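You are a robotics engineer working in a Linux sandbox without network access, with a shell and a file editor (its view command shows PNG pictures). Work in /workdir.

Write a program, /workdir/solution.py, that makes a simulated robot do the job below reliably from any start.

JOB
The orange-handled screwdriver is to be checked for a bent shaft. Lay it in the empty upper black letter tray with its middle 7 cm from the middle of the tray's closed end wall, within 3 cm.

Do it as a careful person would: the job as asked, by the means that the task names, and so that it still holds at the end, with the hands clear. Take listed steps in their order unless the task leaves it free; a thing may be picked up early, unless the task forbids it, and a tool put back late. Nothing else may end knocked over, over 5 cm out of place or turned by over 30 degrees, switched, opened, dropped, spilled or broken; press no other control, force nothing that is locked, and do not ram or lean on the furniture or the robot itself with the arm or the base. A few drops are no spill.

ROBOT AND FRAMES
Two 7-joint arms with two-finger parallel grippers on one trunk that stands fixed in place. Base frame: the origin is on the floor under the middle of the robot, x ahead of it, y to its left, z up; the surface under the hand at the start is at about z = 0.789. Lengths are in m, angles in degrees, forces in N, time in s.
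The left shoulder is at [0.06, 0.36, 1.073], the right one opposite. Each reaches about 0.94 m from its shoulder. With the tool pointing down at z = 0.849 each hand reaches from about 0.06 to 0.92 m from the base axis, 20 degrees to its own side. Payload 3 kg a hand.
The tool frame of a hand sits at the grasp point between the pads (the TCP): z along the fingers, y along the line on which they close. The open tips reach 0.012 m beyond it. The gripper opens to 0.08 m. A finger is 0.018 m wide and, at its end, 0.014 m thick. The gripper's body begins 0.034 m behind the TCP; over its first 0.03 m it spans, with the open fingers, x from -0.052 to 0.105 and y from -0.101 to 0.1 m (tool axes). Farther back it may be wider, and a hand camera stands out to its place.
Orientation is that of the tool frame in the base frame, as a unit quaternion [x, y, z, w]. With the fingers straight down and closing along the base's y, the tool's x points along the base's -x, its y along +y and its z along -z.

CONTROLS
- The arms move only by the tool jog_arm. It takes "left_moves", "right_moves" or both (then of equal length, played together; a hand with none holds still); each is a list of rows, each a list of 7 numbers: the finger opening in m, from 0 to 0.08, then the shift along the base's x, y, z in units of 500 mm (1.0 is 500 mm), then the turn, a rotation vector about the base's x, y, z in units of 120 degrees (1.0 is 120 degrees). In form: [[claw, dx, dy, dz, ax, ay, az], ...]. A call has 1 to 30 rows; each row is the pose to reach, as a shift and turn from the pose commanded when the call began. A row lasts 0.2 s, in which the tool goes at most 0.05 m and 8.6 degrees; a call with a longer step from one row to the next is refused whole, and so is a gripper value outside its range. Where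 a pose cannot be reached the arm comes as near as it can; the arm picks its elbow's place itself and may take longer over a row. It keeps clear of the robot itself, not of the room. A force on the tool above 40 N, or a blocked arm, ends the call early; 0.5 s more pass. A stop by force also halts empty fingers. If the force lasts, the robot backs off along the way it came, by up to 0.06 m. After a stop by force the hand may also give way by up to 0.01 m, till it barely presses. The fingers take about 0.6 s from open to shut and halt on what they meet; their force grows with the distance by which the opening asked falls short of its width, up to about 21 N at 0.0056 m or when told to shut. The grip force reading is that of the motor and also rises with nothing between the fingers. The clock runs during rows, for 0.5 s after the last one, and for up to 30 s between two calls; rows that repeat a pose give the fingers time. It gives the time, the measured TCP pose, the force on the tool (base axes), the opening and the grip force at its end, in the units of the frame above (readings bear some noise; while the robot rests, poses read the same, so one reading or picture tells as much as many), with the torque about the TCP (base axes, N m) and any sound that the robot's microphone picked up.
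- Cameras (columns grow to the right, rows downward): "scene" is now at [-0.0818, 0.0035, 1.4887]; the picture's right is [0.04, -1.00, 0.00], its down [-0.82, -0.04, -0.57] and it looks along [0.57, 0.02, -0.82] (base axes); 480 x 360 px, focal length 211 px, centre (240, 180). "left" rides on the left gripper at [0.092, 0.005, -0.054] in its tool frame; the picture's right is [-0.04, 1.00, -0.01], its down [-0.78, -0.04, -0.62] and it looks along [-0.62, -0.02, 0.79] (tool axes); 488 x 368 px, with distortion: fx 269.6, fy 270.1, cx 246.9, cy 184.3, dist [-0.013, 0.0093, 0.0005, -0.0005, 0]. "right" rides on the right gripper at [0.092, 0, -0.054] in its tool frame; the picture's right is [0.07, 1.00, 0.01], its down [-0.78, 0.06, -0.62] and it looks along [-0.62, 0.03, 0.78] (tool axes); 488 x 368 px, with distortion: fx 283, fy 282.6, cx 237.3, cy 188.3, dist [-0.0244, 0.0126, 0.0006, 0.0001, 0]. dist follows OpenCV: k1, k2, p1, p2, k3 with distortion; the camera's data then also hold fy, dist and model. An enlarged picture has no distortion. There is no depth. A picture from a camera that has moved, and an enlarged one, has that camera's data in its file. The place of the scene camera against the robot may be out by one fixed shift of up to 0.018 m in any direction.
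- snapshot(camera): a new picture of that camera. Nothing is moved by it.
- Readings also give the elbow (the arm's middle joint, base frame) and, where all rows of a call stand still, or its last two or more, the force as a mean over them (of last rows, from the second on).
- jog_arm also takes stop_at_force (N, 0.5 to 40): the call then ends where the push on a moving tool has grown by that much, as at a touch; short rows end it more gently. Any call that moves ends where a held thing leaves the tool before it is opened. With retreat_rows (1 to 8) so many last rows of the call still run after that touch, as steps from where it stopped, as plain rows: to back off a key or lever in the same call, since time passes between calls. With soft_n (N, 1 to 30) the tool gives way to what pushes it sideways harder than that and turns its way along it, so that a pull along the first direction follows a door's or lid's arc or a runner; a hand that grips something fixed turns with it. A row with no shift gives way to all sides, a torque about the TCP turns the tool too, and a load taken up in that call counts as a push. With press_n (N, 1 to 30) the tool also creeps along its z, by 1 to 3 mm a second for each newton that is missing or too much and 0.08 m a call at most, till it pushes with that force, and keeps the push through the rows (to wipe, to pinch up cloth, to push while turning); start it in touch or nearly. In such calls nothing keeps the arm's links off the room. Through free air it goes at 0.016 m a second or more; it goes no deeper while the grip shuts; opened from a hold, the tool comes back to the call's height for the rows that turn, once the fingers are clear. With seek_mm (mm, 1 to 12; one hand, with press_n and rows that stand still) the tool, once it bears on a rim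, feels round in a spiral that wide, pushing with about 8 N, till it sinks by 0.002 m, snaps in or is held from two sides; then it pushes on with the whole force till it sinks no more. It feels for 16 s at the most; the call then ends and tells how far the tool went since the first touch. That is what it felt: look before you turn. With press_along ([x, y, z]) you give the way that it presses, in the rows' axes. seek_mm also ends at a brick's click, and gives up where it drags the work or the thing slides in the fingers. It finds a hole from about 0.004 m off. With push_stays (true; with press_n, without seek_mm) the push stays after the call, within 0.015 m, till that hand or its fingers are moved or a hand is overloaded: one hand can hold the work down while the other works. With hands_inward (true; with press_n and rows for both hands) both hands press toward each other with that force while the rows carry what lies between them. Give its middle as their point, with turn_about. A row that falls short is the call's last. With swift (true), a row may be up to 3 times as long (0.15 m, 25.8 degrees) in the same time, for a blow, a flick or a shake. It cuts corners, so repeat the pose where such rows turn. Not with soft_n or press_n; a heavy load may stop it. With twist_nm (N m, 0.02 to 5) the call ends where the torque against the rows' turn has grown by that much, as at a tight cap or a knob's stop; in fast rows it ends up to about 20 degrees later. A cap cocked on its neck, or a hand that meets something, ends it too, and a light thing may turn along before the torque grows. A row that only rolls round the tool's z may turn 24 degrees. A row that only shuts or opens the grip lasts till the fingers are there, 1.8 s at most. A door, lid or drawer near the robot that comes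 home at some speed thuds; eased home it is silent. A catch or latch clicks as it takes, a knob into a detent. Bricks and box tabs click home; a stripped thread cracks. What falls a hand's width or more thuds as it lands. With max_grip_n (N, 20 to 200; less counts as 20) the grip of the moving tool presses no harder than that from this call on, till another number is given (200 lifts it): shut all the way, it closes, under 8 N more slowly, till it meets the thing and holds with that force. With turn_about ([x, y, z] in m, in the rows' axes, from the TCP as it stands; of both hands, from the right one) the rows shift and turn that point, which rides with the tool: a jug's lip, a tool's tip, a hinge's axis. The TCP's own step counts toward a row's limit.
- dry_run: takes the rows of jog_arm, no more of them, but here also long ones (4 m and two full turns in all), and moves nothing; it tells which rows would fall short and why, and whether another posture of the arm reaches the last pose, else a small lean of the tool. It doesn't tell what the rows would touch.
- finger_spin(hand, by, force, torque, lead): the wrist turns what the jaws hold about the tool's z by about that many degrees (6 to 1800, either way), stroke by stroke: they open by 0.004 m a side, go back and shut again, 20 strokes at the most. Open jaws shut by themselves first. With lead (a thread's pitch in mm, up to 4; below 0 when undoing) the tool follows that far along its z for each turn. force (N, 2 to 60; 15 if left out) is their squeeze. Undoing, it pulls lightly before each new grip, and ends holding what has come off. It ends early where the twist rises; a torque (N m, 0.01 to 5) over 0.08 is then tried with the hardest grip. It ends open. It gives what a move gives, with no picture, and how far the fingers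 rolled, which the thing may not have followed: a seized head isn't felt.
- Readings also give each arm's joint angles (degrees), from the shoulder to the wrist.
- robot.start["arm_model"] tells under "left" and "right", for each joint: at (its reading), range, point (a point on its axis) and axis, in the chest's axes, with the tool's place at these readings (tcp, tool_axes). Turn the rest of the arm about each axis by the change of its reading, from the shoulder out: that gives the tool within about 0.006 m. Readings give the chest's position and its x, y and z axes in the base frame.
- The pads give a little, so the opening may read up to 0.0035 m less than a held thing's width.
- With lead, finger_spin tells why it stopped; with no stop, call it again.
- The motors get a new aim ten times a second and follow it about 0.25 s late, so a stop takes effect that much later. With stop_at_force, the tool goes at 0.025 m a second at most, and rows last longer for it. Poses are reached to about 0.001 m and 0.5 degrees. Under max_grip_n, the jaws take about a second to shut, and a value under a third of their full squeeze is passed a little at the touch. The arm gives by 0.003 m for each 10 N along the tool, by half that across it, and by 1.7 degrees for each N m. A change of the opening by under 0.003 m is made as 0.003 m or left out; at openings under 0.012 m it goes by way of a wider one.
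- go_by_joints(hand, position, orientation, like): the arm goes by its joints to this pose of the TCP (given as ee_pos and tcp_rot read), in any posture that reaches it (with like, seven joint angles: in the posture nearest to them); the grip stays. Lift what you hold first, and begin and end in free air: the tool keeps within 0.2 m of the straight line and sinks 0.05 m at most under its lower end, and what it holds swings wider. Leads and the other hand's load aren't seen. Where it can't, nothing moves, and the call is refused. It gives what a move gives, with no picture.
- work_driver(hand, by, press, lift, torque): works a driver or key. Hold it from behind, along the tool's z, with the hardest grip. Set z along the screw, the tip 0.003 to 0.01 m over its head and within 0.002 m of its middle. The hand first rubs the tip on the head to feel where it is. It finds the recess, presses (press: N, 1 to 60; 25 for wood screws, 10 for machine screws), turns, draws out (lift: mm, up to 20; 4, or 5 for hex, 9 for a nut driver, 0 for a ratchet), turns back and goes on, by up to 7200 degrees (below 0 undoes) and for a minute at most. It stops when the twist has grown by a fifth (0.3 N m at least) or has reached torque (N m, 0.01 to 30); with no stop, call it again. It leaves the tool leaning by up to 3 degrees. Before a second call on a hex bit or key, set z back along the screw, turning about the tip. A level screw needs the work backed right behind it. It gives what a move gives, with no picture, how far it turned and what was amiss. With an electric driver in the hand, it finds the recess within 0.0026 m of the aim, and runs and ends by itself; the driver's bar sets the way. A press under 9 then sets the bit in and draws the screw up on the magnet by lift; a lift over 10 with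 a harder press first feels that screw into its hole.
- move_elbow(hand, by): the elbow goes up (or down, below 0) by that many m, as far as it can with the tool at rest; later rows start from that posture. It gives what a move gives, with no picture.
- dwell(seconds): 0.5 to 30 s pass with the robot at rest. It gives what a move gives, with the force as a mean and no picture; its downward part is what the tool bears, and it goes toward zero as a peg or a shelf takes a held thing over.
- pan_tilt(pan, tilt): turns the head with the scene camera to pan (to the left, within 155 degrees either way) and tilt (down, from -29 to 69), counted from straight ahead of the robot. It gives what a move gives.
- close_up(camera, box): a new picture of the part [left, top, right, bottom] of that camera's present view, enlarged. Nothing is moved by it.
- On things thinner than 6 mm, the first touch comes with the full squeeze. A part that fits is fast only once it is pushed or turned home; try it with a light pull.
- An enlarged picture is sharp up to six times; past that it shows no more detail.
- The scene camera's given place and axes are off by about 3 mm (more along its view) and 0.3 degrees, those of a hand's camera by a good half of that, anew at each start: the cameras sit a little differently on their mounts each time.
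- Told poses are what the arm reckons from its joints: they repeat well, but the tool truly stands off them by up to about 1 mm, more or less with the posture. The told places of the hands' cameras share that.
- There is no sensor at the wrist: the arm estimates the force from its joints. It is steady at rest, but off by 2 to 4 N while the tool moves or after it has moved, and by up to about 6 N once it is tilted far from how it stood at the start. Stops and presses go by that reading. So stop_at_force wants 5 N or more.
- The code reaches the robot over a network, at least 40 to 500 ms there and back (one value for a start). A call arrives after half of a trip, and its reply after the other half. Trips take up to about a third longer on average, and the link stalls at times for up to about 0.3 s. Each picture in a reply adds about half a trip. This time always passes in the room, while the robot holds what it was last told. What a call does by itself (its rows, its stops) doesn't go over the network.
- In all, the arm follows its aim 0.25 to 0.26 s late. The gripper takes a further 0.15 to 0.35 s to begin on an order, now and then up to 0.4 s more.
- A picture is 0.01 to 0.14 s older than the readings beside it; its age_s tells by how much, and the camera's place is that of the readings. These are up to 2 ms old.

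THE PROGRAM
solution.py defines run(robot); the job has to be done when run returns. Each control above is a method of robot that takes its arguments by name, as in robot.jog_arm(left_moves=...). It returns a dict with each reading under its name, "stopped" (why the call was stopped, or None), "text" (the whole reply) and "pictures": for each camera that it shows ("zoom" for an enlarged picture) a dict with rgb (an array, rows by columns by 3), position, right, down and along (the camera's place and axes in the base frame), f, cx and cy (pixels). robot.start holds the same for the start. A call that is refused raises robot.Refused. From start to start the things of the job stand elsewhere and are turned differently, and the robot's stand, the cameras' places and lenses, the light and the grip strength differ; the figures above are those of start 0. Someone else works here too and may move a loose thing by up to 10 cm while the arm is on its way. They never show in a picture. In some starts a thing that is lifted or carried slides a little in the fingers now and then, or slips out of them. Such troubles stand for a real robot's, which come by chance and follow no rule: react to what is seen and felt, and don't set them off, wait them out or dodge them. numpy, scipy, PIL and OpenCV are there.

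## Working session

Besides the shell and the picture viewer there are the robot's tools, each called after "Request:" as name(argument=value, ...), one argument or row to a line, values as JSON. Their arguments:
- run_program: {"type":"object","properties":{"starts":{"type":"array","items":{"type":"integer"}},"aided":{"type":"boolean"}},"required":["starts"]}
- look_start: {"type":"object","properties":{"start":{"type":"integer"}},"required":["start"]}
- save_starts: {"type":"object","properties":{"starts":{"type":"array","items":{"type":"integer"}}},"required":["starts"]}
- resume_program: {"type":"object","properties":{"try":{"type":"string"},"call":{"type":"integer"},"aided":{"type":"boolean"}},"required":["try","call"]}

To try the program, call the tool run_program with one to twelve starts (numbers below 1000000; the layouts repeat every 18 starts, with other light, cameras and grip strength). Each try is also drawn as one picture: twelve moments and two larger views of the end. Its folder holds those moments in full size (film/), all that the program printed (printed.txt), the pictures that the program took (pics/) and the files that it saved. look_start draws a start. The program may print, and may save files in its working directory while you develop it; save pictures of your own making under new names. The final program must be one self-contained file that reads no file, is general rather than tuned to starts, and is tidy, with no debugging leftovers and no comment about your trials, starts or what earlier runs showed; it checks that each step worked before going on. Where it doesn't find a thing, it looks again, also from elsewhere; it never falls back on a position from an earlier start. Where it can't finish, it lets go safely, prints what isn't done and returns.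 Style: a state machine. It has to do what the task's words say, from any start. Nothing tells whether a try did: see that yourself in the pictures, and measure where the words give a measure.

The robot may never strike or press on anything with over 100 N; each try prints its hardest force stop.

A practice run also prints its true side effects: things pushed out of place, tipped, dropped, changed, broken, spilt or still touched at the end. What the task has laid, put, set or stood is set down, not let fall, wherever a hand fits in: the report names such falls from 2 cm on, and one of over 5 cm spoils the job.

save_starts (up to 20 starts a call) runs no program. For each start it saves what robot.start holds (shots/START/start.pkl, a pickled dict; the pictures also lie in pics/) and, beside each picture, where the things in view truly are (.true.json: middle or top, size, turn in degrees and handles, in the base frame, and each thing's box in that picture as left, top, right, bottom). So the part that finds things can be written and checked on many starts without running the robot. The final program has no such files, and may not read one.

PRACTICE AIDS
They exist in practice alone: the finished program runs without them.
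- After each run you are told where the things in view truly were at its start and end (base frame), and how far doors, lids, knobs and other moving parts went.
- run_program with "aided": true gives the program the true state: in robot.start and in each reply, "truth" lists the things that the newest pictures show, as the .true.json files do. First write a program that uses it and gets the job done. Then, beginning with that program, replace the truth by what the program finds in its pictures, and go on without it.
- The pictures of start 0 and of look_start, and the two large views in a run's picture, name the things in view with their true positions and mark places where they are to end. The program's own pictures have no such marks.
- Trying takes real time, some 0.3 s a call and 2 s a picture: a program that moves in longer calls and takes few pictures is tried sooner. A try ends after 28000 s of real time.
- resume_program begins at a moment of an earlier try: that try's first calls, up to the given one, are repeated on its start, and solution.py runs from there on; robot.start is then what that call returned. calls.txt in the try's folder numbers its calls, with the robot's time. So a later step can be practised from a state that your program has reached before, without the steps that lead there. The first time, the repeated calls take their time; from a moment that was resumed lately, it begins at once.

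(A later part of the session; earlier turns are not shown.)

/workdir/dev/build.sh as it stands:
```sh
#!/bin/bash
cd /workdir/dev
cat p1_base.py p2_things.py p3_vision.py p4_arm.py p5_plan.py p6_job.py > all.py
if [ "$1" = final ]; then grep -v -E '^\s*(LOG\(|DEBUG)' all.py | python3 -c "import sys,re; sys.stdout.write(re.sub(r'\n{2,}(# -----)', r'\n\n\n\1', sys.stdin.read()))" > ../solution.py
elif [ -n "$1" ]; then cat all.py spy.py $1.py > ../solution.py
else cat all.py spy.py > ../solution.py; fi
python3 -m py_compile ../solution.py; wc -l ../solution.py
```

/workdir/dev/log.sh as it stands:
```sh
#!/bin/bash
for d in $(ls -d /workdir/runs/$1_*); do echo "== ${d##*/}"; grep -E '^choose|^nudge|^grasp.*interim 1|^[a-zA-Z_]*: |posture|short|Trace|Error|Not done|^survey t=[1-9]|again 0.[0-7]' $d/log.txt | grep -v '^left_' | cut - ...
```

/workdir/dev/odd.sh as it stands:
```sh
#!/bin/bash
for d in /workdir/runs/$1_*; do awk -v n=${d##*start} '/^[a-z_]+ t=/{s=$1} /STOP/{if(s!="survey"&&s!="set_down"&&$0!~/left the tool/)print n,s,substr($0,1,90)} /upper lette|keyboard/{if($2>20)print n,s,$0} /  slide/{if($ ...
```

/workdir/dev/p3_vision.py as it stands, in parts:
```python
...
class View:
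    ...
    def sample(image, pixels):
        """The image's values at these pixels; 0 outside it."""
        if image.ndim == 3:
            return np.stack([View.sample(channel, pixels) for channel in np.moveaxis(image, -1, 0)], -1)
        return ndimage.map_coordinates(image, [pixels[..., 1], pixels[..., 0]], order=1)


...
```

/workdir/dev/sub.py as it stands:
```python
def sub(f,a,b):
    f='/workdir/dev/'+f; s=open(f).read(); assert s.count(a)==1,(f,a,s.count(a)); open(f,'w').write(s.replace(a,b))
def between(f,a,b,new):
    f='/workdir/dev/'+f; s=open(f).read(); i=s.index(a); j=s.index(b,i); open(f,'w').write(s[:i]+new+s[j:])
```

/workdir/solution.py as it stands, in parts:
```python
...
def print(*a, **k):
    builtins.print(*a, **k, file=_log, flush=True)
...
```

```bash
cd /workdir; dev/log.sh 023; dev/odd.sh 023; cut -c1-170 runs/023_start2036/log.txt
```

```text
== 023_start2016
choose t=44 p=7 drverr [-2.7  1.8 -3.3] -0.4 L1 dip 3 at [-0.147 -0.229  0.016] yaw -9
  again 0.15 d 0.0117
grasp: the screwdriver is no longer where it was
choose t=70 p=11 drverr [-1.7  3.  -4.1] 0.6 L1 dip 3 at [-0.139 -0.287  0.015] yaw -10
Done: the screwdriver lies in the upper tray, 0.6 cm from the place asked for.
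== 023_start2017
choose t=38 p=7 drverr [-2.2 -0.4 -3.5] -0.9 L0 dip 3 at [-0.13  -0.17   0.016] yaw 12
nudge t=42 p=7 right press 0 op 0.080 lean 25 go [ 0.017 -0.083 -0.003]
  again 0.34 d 0.0235
nudge: the screwdriver is no longer where it was
choose t=61 p=11 drverr [-3.  -0.2 -3.5] 0.1 L0 dip 3 at [-0.135 -0.259  0.016] yaw 0
Done: the screwdriver lies in the upper tray, 0.2 cm from the place asked for.
== 023_start2018
choose t=40 p=7 drverr [-2.6 -1.6 -3.7] -0.4 L0 dip 3 at [-0.096 -0.33   0.017] yaw -5
Done: the screwdriver lies in the upper tray, 0.8 cm from the place asked for.
== 023_start2031
choose t=39 p=7 drverr [-2.  -0.  -2.5] -0.4 L0 dip 3 at [ 0.017 -0.189  0.015] yaw -0
nudge t=45 p=7 right press 0 op 0.060 lean 25 go [-0.007 -0.067 -0.003]
choose t=73 p=11 drverr [-1.3  1.1 -2.8] 1.5 L0 dip 3 at [ 0.02  -0.253  0.015] yaw 4
Done: the screwdriver lies in the upper tray, 0.4 cm from the place asked for.
== 023_start2032
choose t=46 p=7 drverr [-1.8  1.2 -3.3] -0.1 L1 dip 3 at [ 0.136 -0.302  0.015] yaw 6
    DRY 9 right: row 4, 5, 6, 7, 8, 9 (row 4: joint 7 at its end (1 is at the shoulder); short by 0.002 m and 
    DRY 9 right: row 4, 5, 6, 7, 8, 9 (row 4: joint 7 at its end (1 is at the shoulder); short by 0.002 m and 
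    DRY 9 right: row 4, 5, 6, 7, 8, 9 (row 4: joint 7 at its end (1 is at the shoulder); short by 0.002 m and 
    DRY 9 right: row 4, 5, 6, 7, 8, 9 (row 4: joint 7 at its end (1 is at the shoulder); short by 0.002 m and 
Done: the screwdriver lies in the upper tray, 0.8 cm from the place asked for.
== 023_start2033
choose t=42 p=7 drverr [-1.  -0.2 -2.7] -0.4 L4 dip 3 at [ 0.142 -0.229  0.015] yaw -6
  again 0.19 d 0.0057
grasp: the screwdriver is no longer where it was
choose t=63 p=11 drverr [-1.  -0.6 -3.1] -0.9 L4 dip 3 at [ 0.124 -0.191  0.014] yaw -7
nudge t=68 p=11 right press 0 op 0.059 lean 25 go [-0.009 -0.069 -0.003]
choose t=99 p=15 drverr [ 0.   1.8 -3.4] 1.8 L4 dip 3 at [ 0.113 -0.247  0.014] yaw -7
Done: the screwdriver lies in the upper tray, 0.2 cm from the place asked for.
== 023_start2034
choose t=42 p=7 drverr [-1.4  1.2 -3.8] -0.2 L2 dip 3 at [-0.145 -0.231  0.016] yaw -9
Done: the screwdriver lies in the upper tray, 0.6 cm from the place asked for.
== 023_start2035
choose t=39 p=7 drverr [-1.4 -0.8 -3.9] -0.8 L1 dip 3 at [-0.128 -0.172  0.016] yaw 12
nudge t=44 p=7 right press 8 op 0.013 lean 30 go [ 0.007 -0.035  0.001]
choose t=74 p=11 drverr [-2.   4.1 -3.2] 3.7 L1 dip 3 at [-0.127 -0.189  0.016] yaw 9
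nudge t=79 p=11 right press 0 op 0.064 lean 30 go [ 0.006 -0.069 -0.003]
choose t=107 p=15 drverr [-1.3  4.3 -3. ] 4.4 L1 dip 3 at [-0.125 -0.246  0.016] yaw 6
Done: the screwdriver lies in the upper tray, 0.4 cm from the place asked for.
== 023_start2036
choose t=39 p=7 drverr [-0.2 -0.5 -3.5] -0.3 L1 dip 3 at [-0.094 -0.333  0.016] yaw -5
carry: the screwdriver slipped out of the fingers
choose t=63 p=12 drverr [-0.6 -1.3 -3.8] -1.5 L1 dip 3 at [-0.094 -0.327  0.016] yaw -5
carry: the screwdriver slipped out of the fingers
choose t=89 p=17 drverr [-0.6  0.1 -3.8] 0.5 L1 dip 3 at [-0.097 -0.331  0.016] yaw -4
carry: the screwdriver slipped out of the fingers
choose t=115 p=22 drverr [ 0.1  0.3 -3.9] 1.2 L1 dip 3 at [-0.098 -0.334  0.016] yaw -7
carry: the screwdriver slipped out of the fingers
choose t=140 p=27 drverr [-0.3 -0.5  5.2] -0.7 L1 dip 3 at [-0.082 -0.274  0.016] yaw -23
Done: the screwdriver lies in the upper tray, 0.7 cm from the place asked for.
2016 grasp     T 50.7 jog_arm keyboard [0.654, -0.518, 0.802] -88.0 0
2018   driver share 0.78 L 0.222 -> 0.222
2035 nudge     STOP 59.3 stopped in row 12 (right hand): force [-0.4, 0.8, 2.4] 0.013
    T 0.0 start cross screw [0.593, -0.177, 0.812] -5.0 0 [[-85, 5, 212], [-24, 10, 214]] 0.0801
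    T 0.0 start upper lette [0.629, 0.159, 0.89] 0.0 0
    T 0.0 start keyboard [0.621, -0.472, 0.809] -92.0 0
survey t=0 p=0
  share 0.93
  before touch t=12 p=4 trayerr [-0.6  1.6  1.9] 0.1 L-1
    STOP 26.8 stopped in row 16 (left hand): force [-0.1, -0.1, -2.3] 0.0801
find t=27 p=4 trayerr [-0.4  1.6  0.6] 0.1 L-1
  driver share 0.92 L 0.223 -> 0.223
choose t=39 p=7 drverr [-0.2 -0.5 -3.5] -0.3 L1 dip 3 at [-0.094 -0.333  0.016] yaw -5
grasp t=39 p=7 right rev 0 pitch 5 roll 0 op 0.062 interim 0
  again 0.91 d 0.0008
  width 0.0359 of 0.0358
  gripped
carry t=54 p=9
    T 55.9 jog_arm cross screw [0.593, -0.172, 0.812] -4.0 4 [[-67, 6, 135], [-7, 4, 140]] 0.0
    STOP 55.9 stopped in row 8 (right hand): the held thing left the tool; the commanded pose is now the measured one [0.6, -0.4, -1.5] 0.0
carry: the screwdriver slipped out of the fingers
recover t=56 p=9
find t=56 p=9 trayerr [-0.4  1.6  0.6] 0.1 L-1
  trays scene 0.98 0.0011 far 0.97
  driver share 0.93 L 0.223 -> 0.223
choose t=63 p=12 drverr [-0.6 -1.3 -3.8] -1.5 L1 dip 3 at [-0.094 -0.327  0.016] yaw -5
grasp t=63 p=12 right rev 0 pitch 5 roll 0 op 0.062 interim 0
  again 0.90 d 0.0005
  width 0.0359 of 0.0358
  gripped
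carry t=78 p=14
    T 79.5 jog_arm cross screw [0.59, -0.175, 0.812] -5.0 23 [[-60, -3, 73], [2, -4, 79]] 0.0257
    STOP 79.5 stopped in row 5 (right hand): the held thing left the tool; the commanded pose is now the measured one [-0.1, 0.0, -2.1] 0.0257
carry: the screwdriver slipped out of the fingers
recover t=80 p=14
find t=80 p=14 trayerr [-0.4  1.6  0.6] 0.1 L-1
  trays scene 0.98 0.0009 far 0.95
  driver share 0.93 L 0.223 -> 0.223
choose t=89 p=17 drverr [-0.6  0.1 -3.8] 0.5 L1 dip 3 at [-0.097 -0.331  0.016] yaw -4
grasp t=89 p=17 right rev 0 pitch 5 roll 0 op 0.062 interim 0
  again 0.93 d 0.0005
  width 0.0359 of 0.0358
  gripped
carry t=103 p=19
    T 105.4 jog_arm cross screw [0.588, -0.181, 0.812] -8.0 22 [[-65, -8, 112], [-3, -3, 118]] 0.0
    STOP 105.4 stopped in row 7 (right hand): the held thing left the tool; the commanded pose is now the measured one [0.1, -1.1, -0.5] 0.0
carry: the screwdriver slipped out of the fingers
recover t=105 p=19
find t=105 p=19 trayerr [-0.4  1.6  0.6] 0.1 L-1
  trays scene 0.97 0.0008 far 0.94
  driver share 0.93 L 0.223 -> 0.223
choose t=115 p=22 drverr [ 0.1  0.3 -3.9] 1.2 L1 dip 3 at [-0.098 -0.334  0.016] yaw -7
grasp t=115 p=22 right rev 0 pitch 5 roll 0 op 0.062 interim 0
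  again 0.93 d 0.0012
  width 0.0359 of 0.0358
  gripped
carry t=129 p=24
    T 130.6 jog_arm cross screw [0.6, -0.137, 0.804] -24.0 173 [[-72, 44, 89], [-14, 63, 87]] 0.0121
    STOP 130.6 stopped in row 5 (right hand): the held thing left the tool; the commanded pose is now the measured one [0.0, 0.4, -1.1] 0.0121
carry: the screwdriver slipped out of the fingers
recover t=131 p=24
find t=131 p=24 trayerr [-0.4  1.6  0.6] 0.1 L-1
  trays scene 0.97 0.0009 far 0.97
  driver share 0.98 L 0.223 -> 0.223
choose t=140 p=27 drverr [-0.3 -0.5  5.2] -0.7 L1 dip 3 at [-0.082 -0.274  0.016] yaw -23
grasp t=140 p=27 right rev 0 pitch 5 roll 0 op 0.062 interim 0
  again 0.93 d 0.0006
  width 0.0359 of 0.0358
  gripped
carry t=155 p=29
    T 157.3 jog_arm cross screw [0.601, -0.137, 0.963] -24.0 173 [[-57, 1, 9], [4, 1, 6]] 0.0359
    T 161.1 jog_arm cross screw [0.712, 0.161, 0.96] 60.0 171 [[-57, 1, 11], [4, 0, 7]] 0.0352
  slide -2 mm 0.91 (0: 0.91)
  trays left 0.87 0.0002 far 0.87
set_down t=161 p=31
    T 165.5 jog_arm cross screw [0.713, 0.161, 0.877] 60.0 171 [[-57, 1, 11], [4, 1, 7]] 0.0352
    T 168.7 jog_arm cross screw [0.713, 0.162, 0.87] 60.0 172 [[-58, 1, 10], [4, 1, 7]] 0.0352
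    STOP 168.7 stopped in row 13 (right hand): force [1.7, 1.4, -0.8] 0.0352
  dz 0.0013
    T 171.1 jog_arm cross screw [0.717, 0.159, 0.87] 61.0 157 [[-57, -4, 11], [4, -5, 8]] 0.0484
find t=172 p=31 trayerr [-1.4  0.6  0.6] 0.1 L-1
  trays scene 0.93 0.0011 far 0.91
  driver share 0.99 L 0.223 -> 0.223
finish t=182 p=34 drverr [ 0.4 -3.3  5.2] -1.2 L1 dip 3 at [ 0.059 -0.055  0.083] yaw 59
Done: the screwdriver lies in the upper tray, 0.7 cm from the place asked for.
```

```bash
cd /workdir; for d in runs/*; do if [ -f $d/log.txt ]; then g=$(grep -c "gripped" $d/log.txt); s=$(grep -c "left the tool" $d/log.txt); h=$(grep -c "harness" $d/log.txt); n=${d##*start}; if [ $s -gt 0 ]; then echo "${d##*/} layout $((n%18)) grips $g slips $s harness $h  $(grep 'left the tool' $d/log.txt | sed -E 's/.*STOP ([0-9.]+) stopped in row ([0-9]+).*\] ([0-9.]+)/r\2:\3/' | tr '\n' ' ') w $(grep -m1 width $d/log.txt)"; fi; fi; done; ls runs | wc -l
```

```text
008_start11 layout 11 grips 0 slips 2 harness 0  r7:0.0 carry: the right arm did not arrive: stopped in row 7 (right hand): the held thing left the tool; the commanded pose is now the measured one  w   width 0.0320 of 0.0320
008_start16 layout 16 grips 0 slips 8 harness 0  r7:0.0 carry: the right arm did not arrive: stopped in row 7 (right hand): the held thing left the tool; the commanded pose is now the measured one r4:0.0 carry: the right arm did not arrive: stopped in row 4 (right hand): the held thing left the tool; the commanded pose is now the measured one r5:0.0 carry: the right arm did not arrive: stopped in row 5 (right hand): the held thing left the tool; the commanded pose is now the measured one r6:0.0 carry: the right arm did not arrive: stopped in row 6 (right hand): the held thing left the tool; the commanded pose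 is now the measured one  w   width 0.0336 of 0.0352
011_start16 layout 16 grips 2 slips 1 harness 0  r4:0.0  w left_grip_width: 0.0801
011_start33 layout 15 grips 2 slips 1 harness 0  r6:0.0  w   width 0.0322 of 0.0322
011_start34 layout 16 grips 2 slips 1 harness 0  r9:0.0  w left_grip_width: 0.0799
013_start12 layout 12 grips 2 slips 1 harness 0  r5:0.0  w   width 0.0281 of 0.0282
013_start15 layout 15 grips 2 slips 1 harness 0  r8:0.0  w   width 0.0322 of 0.0321
013_start3 layout 3 grips 2 slips 1 harness 0  r8:0.0  w   width 0.0313 of 0.0312
014_start3 layout 3 grips 2 slips 1 harness 0  r6:0.0  w   width 0.0313 of 0.0313
014_start33 layout 15 grips 2 slips 1 harness 0  r8:0.0  w   width 0.0322 of 0.0321
015_start25 layout 7 grips 4 slips 2 harness 1  r9:0.02 r5:0.0092  w   width 0.0318 of 0.0327
015_start40 layout 4 grips 3 slips 2 harness 0  r11:0.0042 r4:0.0  w   width 0.0308 of 0.0308
017_start2003 layout 5 grips 3 slips 2 harness 0  r10:0.0 r4:0.0  w   width 0.0293 of 0.0296
017_start2008 layout 10 grips 2 slips 1 harness 0  r8:0.0  w   width 0.0328 of 0.0329
017_start2009 layout 11 grips 3 slips 2 harness 0  r8:0.0053 r8:0.022  w   width 0.0318 of 0.0317
018_start2004 layout 6 grips 2 slips 1 harness 0  r4:0.0  w   width 0.0312 of 0.0319
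019_start2014 layout 16 grips 3 slips 1 harness 0  r4:0.08  w   width 0.0332 of 0.0341
019_start2022 layout 6 grips 2 slips 1 harness 0  r8:0.0801  w   width 0.0315 of 0.0317
023_start2036 layout 2 grips 5 slips 4 harness 0  r8:0.0 r5:0.0257 r7:0.0 r5:0.0121  w   width 0.0359 of 0.0358
96
```

```bash
cd /workdir/dev; ./build.sh final; cd ..; awk 'length>120{print FILENAME": "FNR": "length}' solution.py; python3 -m pyflakes solution.py 2>&1 | head; python3 -m pycodestyle --max-line-length=120 solution.py 2>&1 | head; grep -n -i -E "LOG|DEBUG|truth|spy|start [0-9]|trial|open\(" solution.py; python3 - <<'E'
import ast,re
src=open('solution.py').read()
t=ast.parse(src)
names=set()
for n in ast.walk(t):
    if isinstance(n,(ast.FunctionDef,ast.ClassDef)): names.add(n.name)
    if isinstance(n,ast.Name) and isinstance(n.ctx,ast.Store): names.add(n.id)
    if isinstance(n,ast.Attribute) and isinstance(n.ctx,ast.Store): names.add(n.attr)
    if isinstance(n,ast.alias): names.add((n.asname or n.name))
    if isinstance(n,ast.arg): names.add(n.arg)
for n in sorted(names):
    if len(re.findall(r'\b'+re.escape(n)+r'\b',src))<2: print('once:',n)
print([m.start() for m in re.finditer(r'\n{4,}',src)], repr(src[-60:]))
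E
```

```text
1372 ../solution.py
solution.py: 517: 121
python3.13: No module named pyflakes
python3.13: No module named pycodestyle
296:        self.light = np.log(self.rgb.max(-1) + 12)
381:        strength = 70 * np.linalg.norm(np.gradient(np.log(colours + 30), 0.5, axis=1), axis=-1)
418:        return np.r_[0.4 * soft * np.sign(miss) * np.sqrt(np.log1p((miss / soft) ** 2)), x]
517:                contrast = np.linalg.norm(np.log((view.sample(view.rgb, pixels) + 20) / (colour[:, None] + 20)), axis=-1)
526:        tones = np.log(self.view.sample(self.view.rgb, pixels) + 20)
once: __matmul__
[] 'as {self.trouble}.")\n\n\ndef run(robot):\n    Job(robot).run()\n'
```

```bash
cd /workdir/dev; python3 - <<'E'
from sub import sub
sub('p3_vision.py','''                contrast = np.linalg.norm(np.log((view.sample(view.rgb, pixels) + 20) / (colour[:, None] + 20)), axis=-1)
''','''                ratio = (view.sample(view.rgb, pixels) + 20) / (colour[:, None] + 20)
                contrast = np.linalg.norm(np.log(ratio), axis=-1)
''')
E
./build.sh final; cd ..; awk 'length>120{print FILENAME": "FNR": "length}' solution.py; grep -n -B3 -A2 "^# ------" solution.py; grep -n -A3 -B3 "DriverSamples(view, handles, axes, length).likeness" solution.py | head -20; sed -n '/def trays_in_place/,/def feel_desk_z/p' solution.py
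```

```text
1373 ../solution.py
14-GOAL_DISTANCE = 0.07
15-
16-
17:# ---------------------------------------------------------------- geometry
18-
19-UP = np.array([0.0, 0.0, 1.0])
--
74-    return grid[(np.isclose(grid, low) | np.isclose(grid, high)).any(1)]
75-
76-
77:# ---------------------------------------------------------------- the things and the hand
78-
79-@dataclass
--
271-    return [finger, finger * [1, -1, 1]]
272-
273-
274:# ---------------------------------------------------------------- vision
275-
276-HAND_CAMERA_SPREAD = [0.0018, 0.0018, 0.0028, 0.003, 0.003, 0.003]
--
662-    return spatial.cKDTree(cells[large][:, :2])
663-
664-
665:# ---------------------------------------------------------------- the robot
666-
667-SIDE = {"left": 1, "right": -1}
--
819-        return View(name, picture, solids).corrected(self.errors)
820-
821-
822:# ---------------------------------------------------------------- planning
823-
824-LEAST_ROOM = 0.007
--
1057-        return self.pick(driver) or self.nudge(driver) or self.pick(driver, interim=True)
1058-
1059-
1060:# ---------------------------------------------------------------- the job
1061-
1062-MOST_STEPS = 120
578-    yaw = heading(guess.R[:, 0])
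579-    shifts = np.mgrid[-0.008:0.009:0.004, -0.004:0.005:0.002, 0:1].reshape(3, -1).T @ turn("z", yaw).T
580-    handles, axes = pairs(guess.handle + shifts, [Driver.axis(yaw + by) for by in np.arange(-12, 13, 1.5)])
581:    scores = DriverSamples(view, handles, axes, length).likeness()
582-    return scores.max(), Driver.along(handles[scores.argmax()], axes[scores.argmax()], length)
583-
584-
    def trays_in_place(self, view):
        """Whether the view shows the trays where they were measured."""
        if self.just_surveyed:
            self.just_surveyed = False
            return True
        near, far = (fit_outline(self.trays, [view], [0.02, 0.02, 0, 0, 0, 0.1, 0], reaches)
                     for reaches in ((0.005,), (0.04, 0.02, 0.01, 0.005)))
        best = far if far.share > near.share + 0.08 else near
        return best.share > 0.7 and best.thing.distance_to(self.trays) < 0.007

    def driver_in_place(self, arm):
        """The screwdriver as the hand's camera shows it from close by; a setback if it seems to have been moved."""
        seen, share, _ = locate_driver(self.driver, [self.eyes.look(arm.name)], self.trays)
        found_twice = self.doubted and self.doubted.distance_to(self.driver) < 0.005
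        if share > 0.6 and (found_twice or seen.distance_to(self.driver) < 0.009):
            return seen
        if found_twice:
            return self.driver
        self.doubted = self.driver
        raise Setback("the screwdriver is no longer where it was")

    def survey(self):
        """Finds the trays with the head, then measures them with all three cameras."""
        if self.trays:
            self.take_lookouts()
        else:
            for arm in self.arms:
                arm.move(Pose(np.array([0.4, 0.4 * SIDE[arm.name], max(arm.pose.p[2], 1.15)]), FINGERS_DOWN))
        desk_z = self.trays.desk_z if self.desk_felt else DESK_SEARCH_Z
        for pan in (0, 20, -20, 40, -40):
            self.eyes.turn_head(pan, 46)
            self.eyes.errors = {}
            overview = self.eyes.look("scene", turn("z", pan) @ [0.65, 0, desk_z], 0.5)
            rough = spot_trays(overview, desk_z)
            if not rough:
                continue
            self.trays = rough
            self.take_lookouts()
            views = [overview] + [self.eyes.look(arm.name) for arm in self.arms]
            fit = measure_trays(rough, views)
            if fit.share > 0.7:
                self.trays = fit.thing
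                level = self.trays.at_height(desk_z if self.desk_felt else self.feel_desk_z())
                self.trays, _, self.eyes.errors = fit_outline(level, views, [0.03, 0.03, 0, 0, 0, 0.1, 0.06],
                                                              (0.015, 0.008, 0.005), fit.errors)
                self.just_surveyed = True
                return self.carry if self.carrier else self.find
        self.trouble = "the letter trays were not found"
        return self.give_up

    def feel_desk_z(self):
```

Request:
run_program(
  starts=[3006,3007,3008,3009,3010,3011,3012,3013,3014,3015,3016,3017],
)

```text
start 3006: the program ran to its end; ended at 87 s after 44 calls; force stops 0; side effects: none; picture: runs/024_start3006/film.png
truly, at the start (base frame, m): cross screwdriver middle [0.549, -0.144, 0.805], turned -9.0 degrees; upper letter tray inside top [0.626, 0.104, 0.854], turned 4.0 degrees; upper letter tray middle [0.626, 0.104, 0.882], turned 4.0 degrees; lower letter tray middle [0.626, 0.104, 0.82], turned 4.0 degrees; order form middle [0.626, 0.104, 0.792], its own corners [[0.787, 0.005, 0.792], [0.773, 0.222, 0.793], [0.466, 0.203, 0.793], [0.479, -0.014, 0.792]], 100% lying open; keyboard middle [0.655, -0.518, 0.802], turned -88.0 degrees; HDMI cable box middle [0.917, 0.15, 0.924], turned 64.0 degrees; HDMI cable box middle [0.944, 0.137, 0.924], turned 64.0 degrees; cable display middle [0.979, 0.117, 0.944], turned 64.0 degrees; HDMI cable box middle [0.971, 0.124, 0.924], turned 64.0 degrees
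truly, at the end (base frame, m): cross screwdriver middle [0.719, 0.109, 0.87], turned -49.0 degrees; upper letter tray inside top [0.627, 0.104, 0.854], turned 4.0 degrees; upper letter tray middle [0.627, 0.104, 0.882], turned 4.0 degrees
Done: the screwdriver lies in the upper tray, 0.2 cm from the place asked for.

start 3007: the program ran to its end; ended at 162 s after 74 calls; force stops 0; side effects: none; picture: runs/024_start3007/film.png
truly, at the start (base frame, m): cross screwdriver middle [0.516, 0.021, 0.797], turned 12.0 degrees; upper letter tray inside top [0.576, 0.191, 0.846], turned 5.0 degrees; upper letter tray middle [0.576, 0.191, 0.874], turned 5.0 degrees; lower letter tray middle [0.576, 0.191, 0.812], turned 5.0 degrees; order form middle [0.576, 0.191, 0.784], its own corners [[0.737, 0.094, 0.784], [0.72, 0.311, 0.784], [0.414, 0.287, 0.784], [0.431, 0.07, 0.784]], 100% lying open; prepaid card middle [0.809, 0.049, 0.781], turned 48.0 degrees; top-up card middle [0.882, 0.007, 0.781], turned 111.0 degrees; payment leaflet middle [0.9, -0.24, 0.781], its own corners [[1.076, -0.307, 0.781], [1.022, -0.097, 0.781], [0.724, -0.174, 0.781], [0.779, -0.384, 0.781]], 100% lying open; keyboard middle [0.614, -0.429, 0.794], turned -87.0 degrees; HDMI cable box middle [0.831, 0.229, 0.915], turned 95.0 degrees; HDMI cable box middle [0.861, 0.232, 0.915], turned 95.0 degrees
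truly, at the end (base frame, m): cross screwdriver middle [0.664, 0.197, 0.858], turned 55.0 degrees; upper letter tray inside top [0.576, 0.191, 0.846], turned 5.0 degrees; upper letter tray middle [0.576, 0.191, 0.874], turned 5.0 degrees
Done: the screwdriver lies in the upper tray, 0.3 cm from the place asked for.

start 3008: the program ran to its end; ended at 100 s after 55 calls; force stops 0; side effects: none; picture: runs/024_start3008/film.png
truly, at the start (base frame, m): cross screwdriver middle [0.593, -0.177, 0.812], turned -5.0 degrees; upper letter tray inside top [0.629, 0.159, 0.861], turned 0.0 degrees; upper letter tray middle [0.629, 0.159, 0.89], turned 0.0 degrees; lower letter tray middle [0.629, 0.159, 0.827], turned 0.0 degrees; order form middle [0.629, 0.159, 0.799], its own corners [[0.786, 0.049, 0.798], [0.785, 0.27, 0.799], [0.473, 0.269, 0.799], [0.473, 0.048, 0.798]], 100% lying open; keyboard middle [0.621, -0.472, 0.809], turned -92.0 degrees; HDMI cable box middle [0.88, 0.176, 0.932], turned 90.0 degrees; HDMI cable box middle [0.91, 0.176, 0.932], turned 90.0 degrees; HDMI cable box middle [0.941, 0.176, 0.932], turned 90.0 degrees; cable display middle [0.95, 0.173, 0.953], turned 90.0 degrees; HDMI cable box middle [0.971, 0.176, 0.932], turned 90.0 degrees; HDMI cable box middle [1.002, 0.176, 0.932], turned 90.0 degrees
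truly, at the end (base frame, m): cross screwdriver middle [0.714, 0.159, 0.87], turned 60.0 degrees; upper letter tray inside top [0.63, 0.16, 0.861], turned 0.0 degrees; upper letter tray middle [0.63, 0.16, 0.89], turned 0.0 degrees
grasp: the screwdriver is no longer where it was
Done: the screwdriver lies in the upper tray, 0.9 cm from the place asked for.

start 3009: the program ran to its end; ended at 123 s after 59 calls; force stops 0; side effects: none; picture: runs/024_start3009/film.png
truly, at the start (base frame, m): cross screwdriver middle [0.547, -0.117, 0.809], turned 12.0 degrees; upper letter tray inside top [0.646, 0.063, 0.859], turned -2.0 degrees; upper letter tray middle [0.646, 0.063, 0.887], turned -2.0 degrees; lower letter tray middle [0.646, 0.063, 0.825], turned -2.0 degrees; order form middle [0.646, 0.063, 0.797], its own corners [[0.796, -0.052, 0.797], [0.804, 0.166, 0.798], [0.496, 0.177, 0.798], [0.488, -0.041, 0.797]], 100% lying open; HDMI cable box middle [0.916, 0.064, 0.929], turned 61.0 degrees; keyboard middle [0.614, -0.559, 0.807], turned -94.0 degrees; HDMI cable box middle [0.942, 0.05, 0.929], turned 61.0 degrees; cable display middle [0.976, 0.028, 0.949], turned 61.0 degrees; HDMI cable box middle [0.969, 0.035, 0.929], turned 61.0 degrees; HDMI cable box middle [0.995, 0.02, 0.929], turned 61.0 degrees
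truly, at the end (base frame, m): cross screwdriver middle [0.73, 0.062, 0.874], turned 52.0 degrees; upper letter tray inside top [0.646, 0.063, 0.859], turned -2.0 degrees; upper letter tray middle [0.646, 0.063, 0.887], turned -2.0 degrees
Done: the screwdriver lies in the upper tray, 0.7 cm from the place asked for.

start 3010: the program ran to its end; ended at 87 s after 43 calls; force stops 0; side effects: none; picture: runs/024_start3010/film.png
truly, at the start (base frame, m): cross screwdriver middle [0.558, -0.113, 0.755], turned 19.0 degrees; upper letter tray inside top [0.612, 0.183, 0.802], turned 6.0 degrees; upper letter tray middle [0.612, 0.183, 0.828], turned 6.0 degrees; order form middle [0.612, 0.183, 0.744], its own corners [[0.766, 0.097, 0.744], [0.744, 0.3, 0.744], [0.458, 0.27, 0.744], [0.479, 0.067, 0.744]], 100% lying open; lower letter tray middle [0.612, 0.183, 0.77], turned 6.0 degrees; keyboard middle [0.641, -0.38, 0.753], turned -101.0 degrees; cable display middle [0.898, 0.188, 0.886], turned 99.0 degrees; HDMI cable box middle [0.889, 0.189, 0.867], turned 99.0 degrees
truly, at the end (base frame, m): cross screwdriver middle [0.696, 0.189, 0.816], turned 69.0 degrees; upper letter tray inside top [0.612, 0.184, 0.802], turned 6.0 degrees; upper letter tray middle [0.612, 0.184, 0.828], turned 6.0 degrees
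Done: the screwdriver lies in the upper tray, 0.4 cm from the place asked for.

start 3011: the program ran to its end; ended at 86 s after 46 calls; force stops 0; side effects: none; picture: runs/024_start3011/film.png
truly, at the start (base frame, m): cross screwdriver middle [0.537, -0.197, 0.736], turned 16.0 degrees; upper letter tray inside top [0.612, 0.117, 0.783], turned 0.0 degrees; upper letter tray middle [0.612, 0.117, 0.809], turned 0.0 degrees; lower letter tray middle [0.611, 0.117, 0.751], turned 0.0 degrees; order form middle [0.611, 0.117, 0.726], its own corners [[0.755, 0.017, 0.726], [0.753, 0.219, 0.726], [0.468, 0.216, 0.726], [0.47, 0.015, 0.726]], 100% lying open; HDMI cable box middle [0.877, 0.142, 0.847], turned 79.0 degrees; HDMI cable box middle [0.905, 0.136, 0.847], turned 79.0 degrees; HDMI cable box middle [0.932, 0.131, 0.847], turned 79.0 degrees; keyboard middle [0.606, -0.46, 0.735], turned -92.0 degrees; cable display middle [0.94, 0.127, 0.867], turned 79.0 degrees; HDMI cable box middle [0.96, 0.126, 0.847], turned 79.0 degrees; HDMI cable box middle [0.987, 0.121, 0.847], turned 79.0 degrees
truly, at the end (base frame, m): cross screwdriver middle [0.69, 0.115, 0.797], turned -56.0 degrees; upper letter tray inside top [0.612, 0.117, 0.783], turned 0.0 degrees; upper letter tray middle [0.612, 0.117, 0.809], turned 0.0 degrees
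Done: the screwdriver lies in the upper tray, 0.2 cm from the place asked for.

start 3012: the program ran to its end; ended at 171 s after 102 calls; force stops 0; side effects: none; picture: runs/024_start3012/film.png
truly, at the start (base frame, m): cross screwdriver middle [0.779, -0.095, 0.809], turned -12.0 degrees; upper letter tray inside top [0.678, 0.139, 0.86], turned -1.0 degrees; upper letter tray middle [0.678, 0.139, 0.888], turned -1.0 degrees; order form middle [0.678, 0.139, 0.798], its own corners [[0.831, 0.028, 0.798], [0.833, 0.245, 0.798], [0.526, 0.249, 0.798], [0.523, 0.032, 0.798]], 100% lying open; lower letter tray middle [0.678, 0.139, 0.826], turned -1.0 degrees; keyboard middle [0.66, -0.482, 0.808], turned -93.0 degrees
truly, at the end (base frame, m): cross screwdriver middle [0.766, 0.14, 0.87], turned 66.0 degrees; upper letter tray inside top [0.679, 0.139, 0.86], turned -1.0 degrees; upper letter tray middle [0.679, 0.139, 0.888], turned -1.0 degrees
carry: the screwdriver slipped out of the fingers
carry: the screwdriver slipped out of the fingers
Done: the screwdriver lies in the upper tray, 0.2 cm from the place asked for.

start 3013: the program ran to its end; ended at 85 s after 44 calls; force stops 0; side effects: none; picture: runs/024_start3013/film.png
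truly, at the start (base frame, m): cross screwdriver middle [0.678, -0.193, 0.72], turned 5.0 degrees; upper letter tray inside top [0.646, 0.058, 0.764], turned -3.0 degrees; upper letter tray middle [0.646, 0.058, 0.79], turned -3.0 degrees; keyboard middle [0.625, -0.465, 0.717], turned -96.0 degrees; lower letter tray middle [0.646, 0.058, 0.733], turned -3.0 degrees; order form middle [0.646, 0.058, 0.708], its own corners [[0.779, -0.048, 0.708], [0.791, 0.149, 0.708], [0.512, 0.165, 0.709], [0.501, -0.032, 0.708]], 100% lying open; HDMI cable box middle [0.898, 0.05, 0.827], turned 88.0 degrees; HDMI cable box middle [0.925, 0.05, 0.827], turned 88.0 degrees; cable display middle [0.934, 0.047, 0.846], turned 88.0 degrees; HDMI cable box middle [0.953, 0.049, 0.827], turned 88.0 degrees; payment leaflet middle [0.885, -0.37, 0.705], its own corners [[1.035, -0.452, 0.705], [1.012, -0.256, 0.705], [0.734, -0.288, 0.705], [0.757, -0.484, 0.705]], 100% lying open; HDMI cable box middle [0.98, 0.048, 0.827], turned 88.0 degrees; HDMI cable box middle [1.007, 0.047, 0.827], turned 88.0 degrees; prepaid card middle [0.855, -0.126, 0.705], turned 9.0 degrees
truly, at the end (base frame, m): cross screwdriver middle [0.727, 0.051, 0.78], turned 53.0 degrees; upper letter tray inside top [0.646, 0.059, 0.764], turned -3.0 degrees; upper letter tray middle [0.646, 0.059, 0.79], turned -3.0 degrees
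Done: the screwdriver lies in the upper tray, 0.5 cm from the place asked for.

start 3014: the program ran to its end; ended at 83 s after 43 calls; force stops 0; side effects: none; picture: runs/024_start3014/film.png
truly, at the start (base frame, m): cross screwdriver middle [0.558, -0.196, 0.754], turned -23.0 degrees; upper letter tray inside top [0.593, 0.057, 0.799], turned -6.0 degrees; upper letter tray middle [0.593, 0.057, 0.825], turned -6.0 degrees; lower letter tray middle [0.593, 0.057, 0.767], turned -6.0 degrees; order form middle [0.593, 0.057, 0.741], its own corners [[0.726, -0.061, 0.741], [0.749, 0.143, 0.741], [0.461, 0.175, 0.741], [0.438, -0.029, 0.741]], 100% lying open; HDMI cable box middle [0.838, 0.035, 0.864], turned 84.0 degrees; cable display middle [0.875, 0.028, 0.884], turned 84.0 degrees; HDMI cable box middle [0.894, 0.028, 0.864], turned 84.0 degrees; HDMI cable box middle [0.923, 0.025, 0.864], turned 84.0 degrees; prepaid card middle [0.753, -0.151, 0.738], turned 80.0 degrees; HDMI cable box middle [0.951, 0.022, 0.864], turned 84.0 degrees; keyboard middle [0.543, -0.517, 0.75], turned -95.0 degrees; payment leaflet middle [0.817, -0.4, 0.738], its own corners [[0.968, -0.493, 0.738], [0.955, -0.288, 0.738], [0.666, -0.307, 0.738], [0.679, -0.511, 0.738]], 100% lying open
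truly, at the end (base frame, m): cross screwdriver middle [0.675, 0.043, 0.815], turned 46.0 degrees; upper letter tray inside top [0.593, 0.057, 0.799], turned -6.0 degrees; upper letter tray middle [0.593, 0.057, 0.825], turned -6.0 degrees
Done: the screwdriver lies in the upper tray, 0.4 cm from the place asked for.

start 3015: the program ran to its end; ended at 80 s after 43 calls; force stops 0; side effects: none; picture: runs/024_start3015/film.png
truly, at the start (base frame, m): cross screwdriver middle [0.557, -0.153, 0.719], turned 18.0 degrees; upper letter tray inside top [0.619, 0.122, 0.762], turned 1.0 degrees; upper letter tray middle [0.619, 0.122, 0.787], turned 1.0 degrees; lower letter tray middle [0.619, 0.122, 0.732], turned 1.0 degrees; order form middle [0.619, 0.122, 0.707], its own corners [[0.758, 0.029, 0.707], [0.753, 0.222, 0.708], [0.48, 0.216, 0.708], [0.484, 0.022, 0.707]], 100% lying open; keyboard middle [0.614, -0.459, 0.716], turned -75.0 degrees; HDMI cable box middle [0.855, 0.129, 0.824], turned 77.0 degrees; HDMI cable box middle [0.881, 0.122, 0.824], turned 77.0 degrees; prepaid card middle [0.795, -0.036, 0.705], turned 40.0 degrees; HDMI cable box middle [0.907, 0.116, 0.824], turned 77.0 degrees; payment leaflet middle [0.886, -0.277, 0.705], its own corners [[1.039, -0.345, 0.705], [1.001, -0.155, 0.705], [0.733, -0.209, 0.705], [0.771, -0.398, 0.705]], 100% lying open; cable display middle [0.915, 0.112, 0.842], turned 77.0 degrees; HDMI cable box middle [0.933, 0.11, 0.824], turned 77.0 degrees; HDMI cable box middle [0.959, 0.104, 0.824], turned 77.0 degrees; HDMI cable box middle [0.985, 0.097, 0.824], turned 77.0 degrees
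truly, at the end (base frame, m): cross screwdriver middle [0.696, 0.122, 0.777], turned 59.0 degrees; upper letter tray inside top [0.619, 0.122, 0.762], turned 1.0 degrees; upper letter tray middle [0.619, 0.122, 0.787], turned 1.0 degrees
Done: the screwdriver lies in the upper tray, 0.9 cm from the place asked for.

start 3016: the program ran to its end; ended at 85 s after 44 calls; force stops 0; side effects: none; picture: runs/024_start3016/film.png
truly, at the start (base frame, m): cross screwdriver middle [0.623, -0.201, 0.73], turned 0.0 degrees; upper letter tray inside top [0.637, 0.048, 0.773], turned -3.0 degrees; upper letter tray middle [0.637, 0.048, 0.798], turned -3.0 degrees; lower letter tray middle [0.637, 0.048, 0.742], turned -3.0 degrees; order form middle [0.637, 0.048, 0.717], its own corners [[0.771, -0.056, 0.717], [0.78, 0.14, 0.718], [0.503, 0.152, 0.718], [0.494, -0.044, 0.717]], 100% lying open; HDMI cable box middle [0.859, 0.035, 0.836], turned 87.0 degrees; HDMI cable box middle [0.886, 0.033, 0.836], turned 87.0 degrees; HDMI cable box middle [0.913, 0.032, 0.836], turned 87.0 degrees; cable display middle [0.922, 0.029, 0.855], turned 87.0 degrees; HDMI cable box middle [0.941, 0.03, 0.836], turned 87.0 degrees; HDMI cable box middle [0.968, 0.028, 0.836], turned 87.0 degrees; HDMI cable box middle [0.995, 0.027, 0.836], turned 87.0 degrees; keyboard middle [0.587, -0.518, 0.726], turned -82.0 degrees; prepaid card middle [0.834, -0.145, 0.715], turned 61.0 degrees
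truly, at the end (base frame, m): cross screwdriver middle [0.711, 0.041, 0.788], turned 51.0 degrees; upper letter tray inside top [0.637, 0.048, 0.773], turned -3.0 degrees; upper letter tray middle [0.637, 0.048, 0.798], turned -3.0 degrees
Done: the screwdriver lies in the upper tray, 0.4 cm from the place asked for.

start 3017: the program ran to its end; ended at 113 s after 59 calls; force stops 0; side effects: none; picture: runs/024_start3017/film.png
truly, at the start (base frame, m): cross screwdriver middle [0.652, -0.175, 0.724], turned 17.0 degrees; upper letter tray inside top [0.677, 0.073, 0.767], turned -2.0 degrees; upper letter tray middle [0.677, 0.073, 0.792], turned -2.0 degrees; keyboard middle [0.629, -0.462, 0.721], turned -96.0 degrees; order form middle [0.677, 0.073, 0.712], its own corners [[0.811, -0.03, 0.712], [0.818, 0.165, 0.712], [0.542, 0.176, 0.712], [0.535, -0.019, 0.711]], 100% lying open; lower letter tray middle [0.677, 0.073, 0.736], turned -2.0 degrees; payment leaflet middle [0.921, -0.346, 0.709], its own corners [[1.071, -0.423, 0.709], [1.045, -0.23, 0.709], [0.771, -0.268, 0.709], [0.798, -0.461, 0.709]], 100% lying open; HDMI cable box middle [0.914, 0.062, 0.829], turned 91.0 degrees; HDMI cable box middle [0.941, 0.062, 0.829], turned 91.0 degrees
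truly, at the end (base frame, m): cross screwdriver middle [0.754, 0.07, 0.782], turned 55.0 degrees; upper letter tray inside top [0.677, 0.073, 0.767], turned -2.0 degrees; upper letter tray middle [0.677, 0.073, 0.792], turned -2.0 degrees
carry: the screwdriver slipped out of the fingers
Done: the screwdriver lies in the upper tray, 0.1 cm from the place asked for.
```

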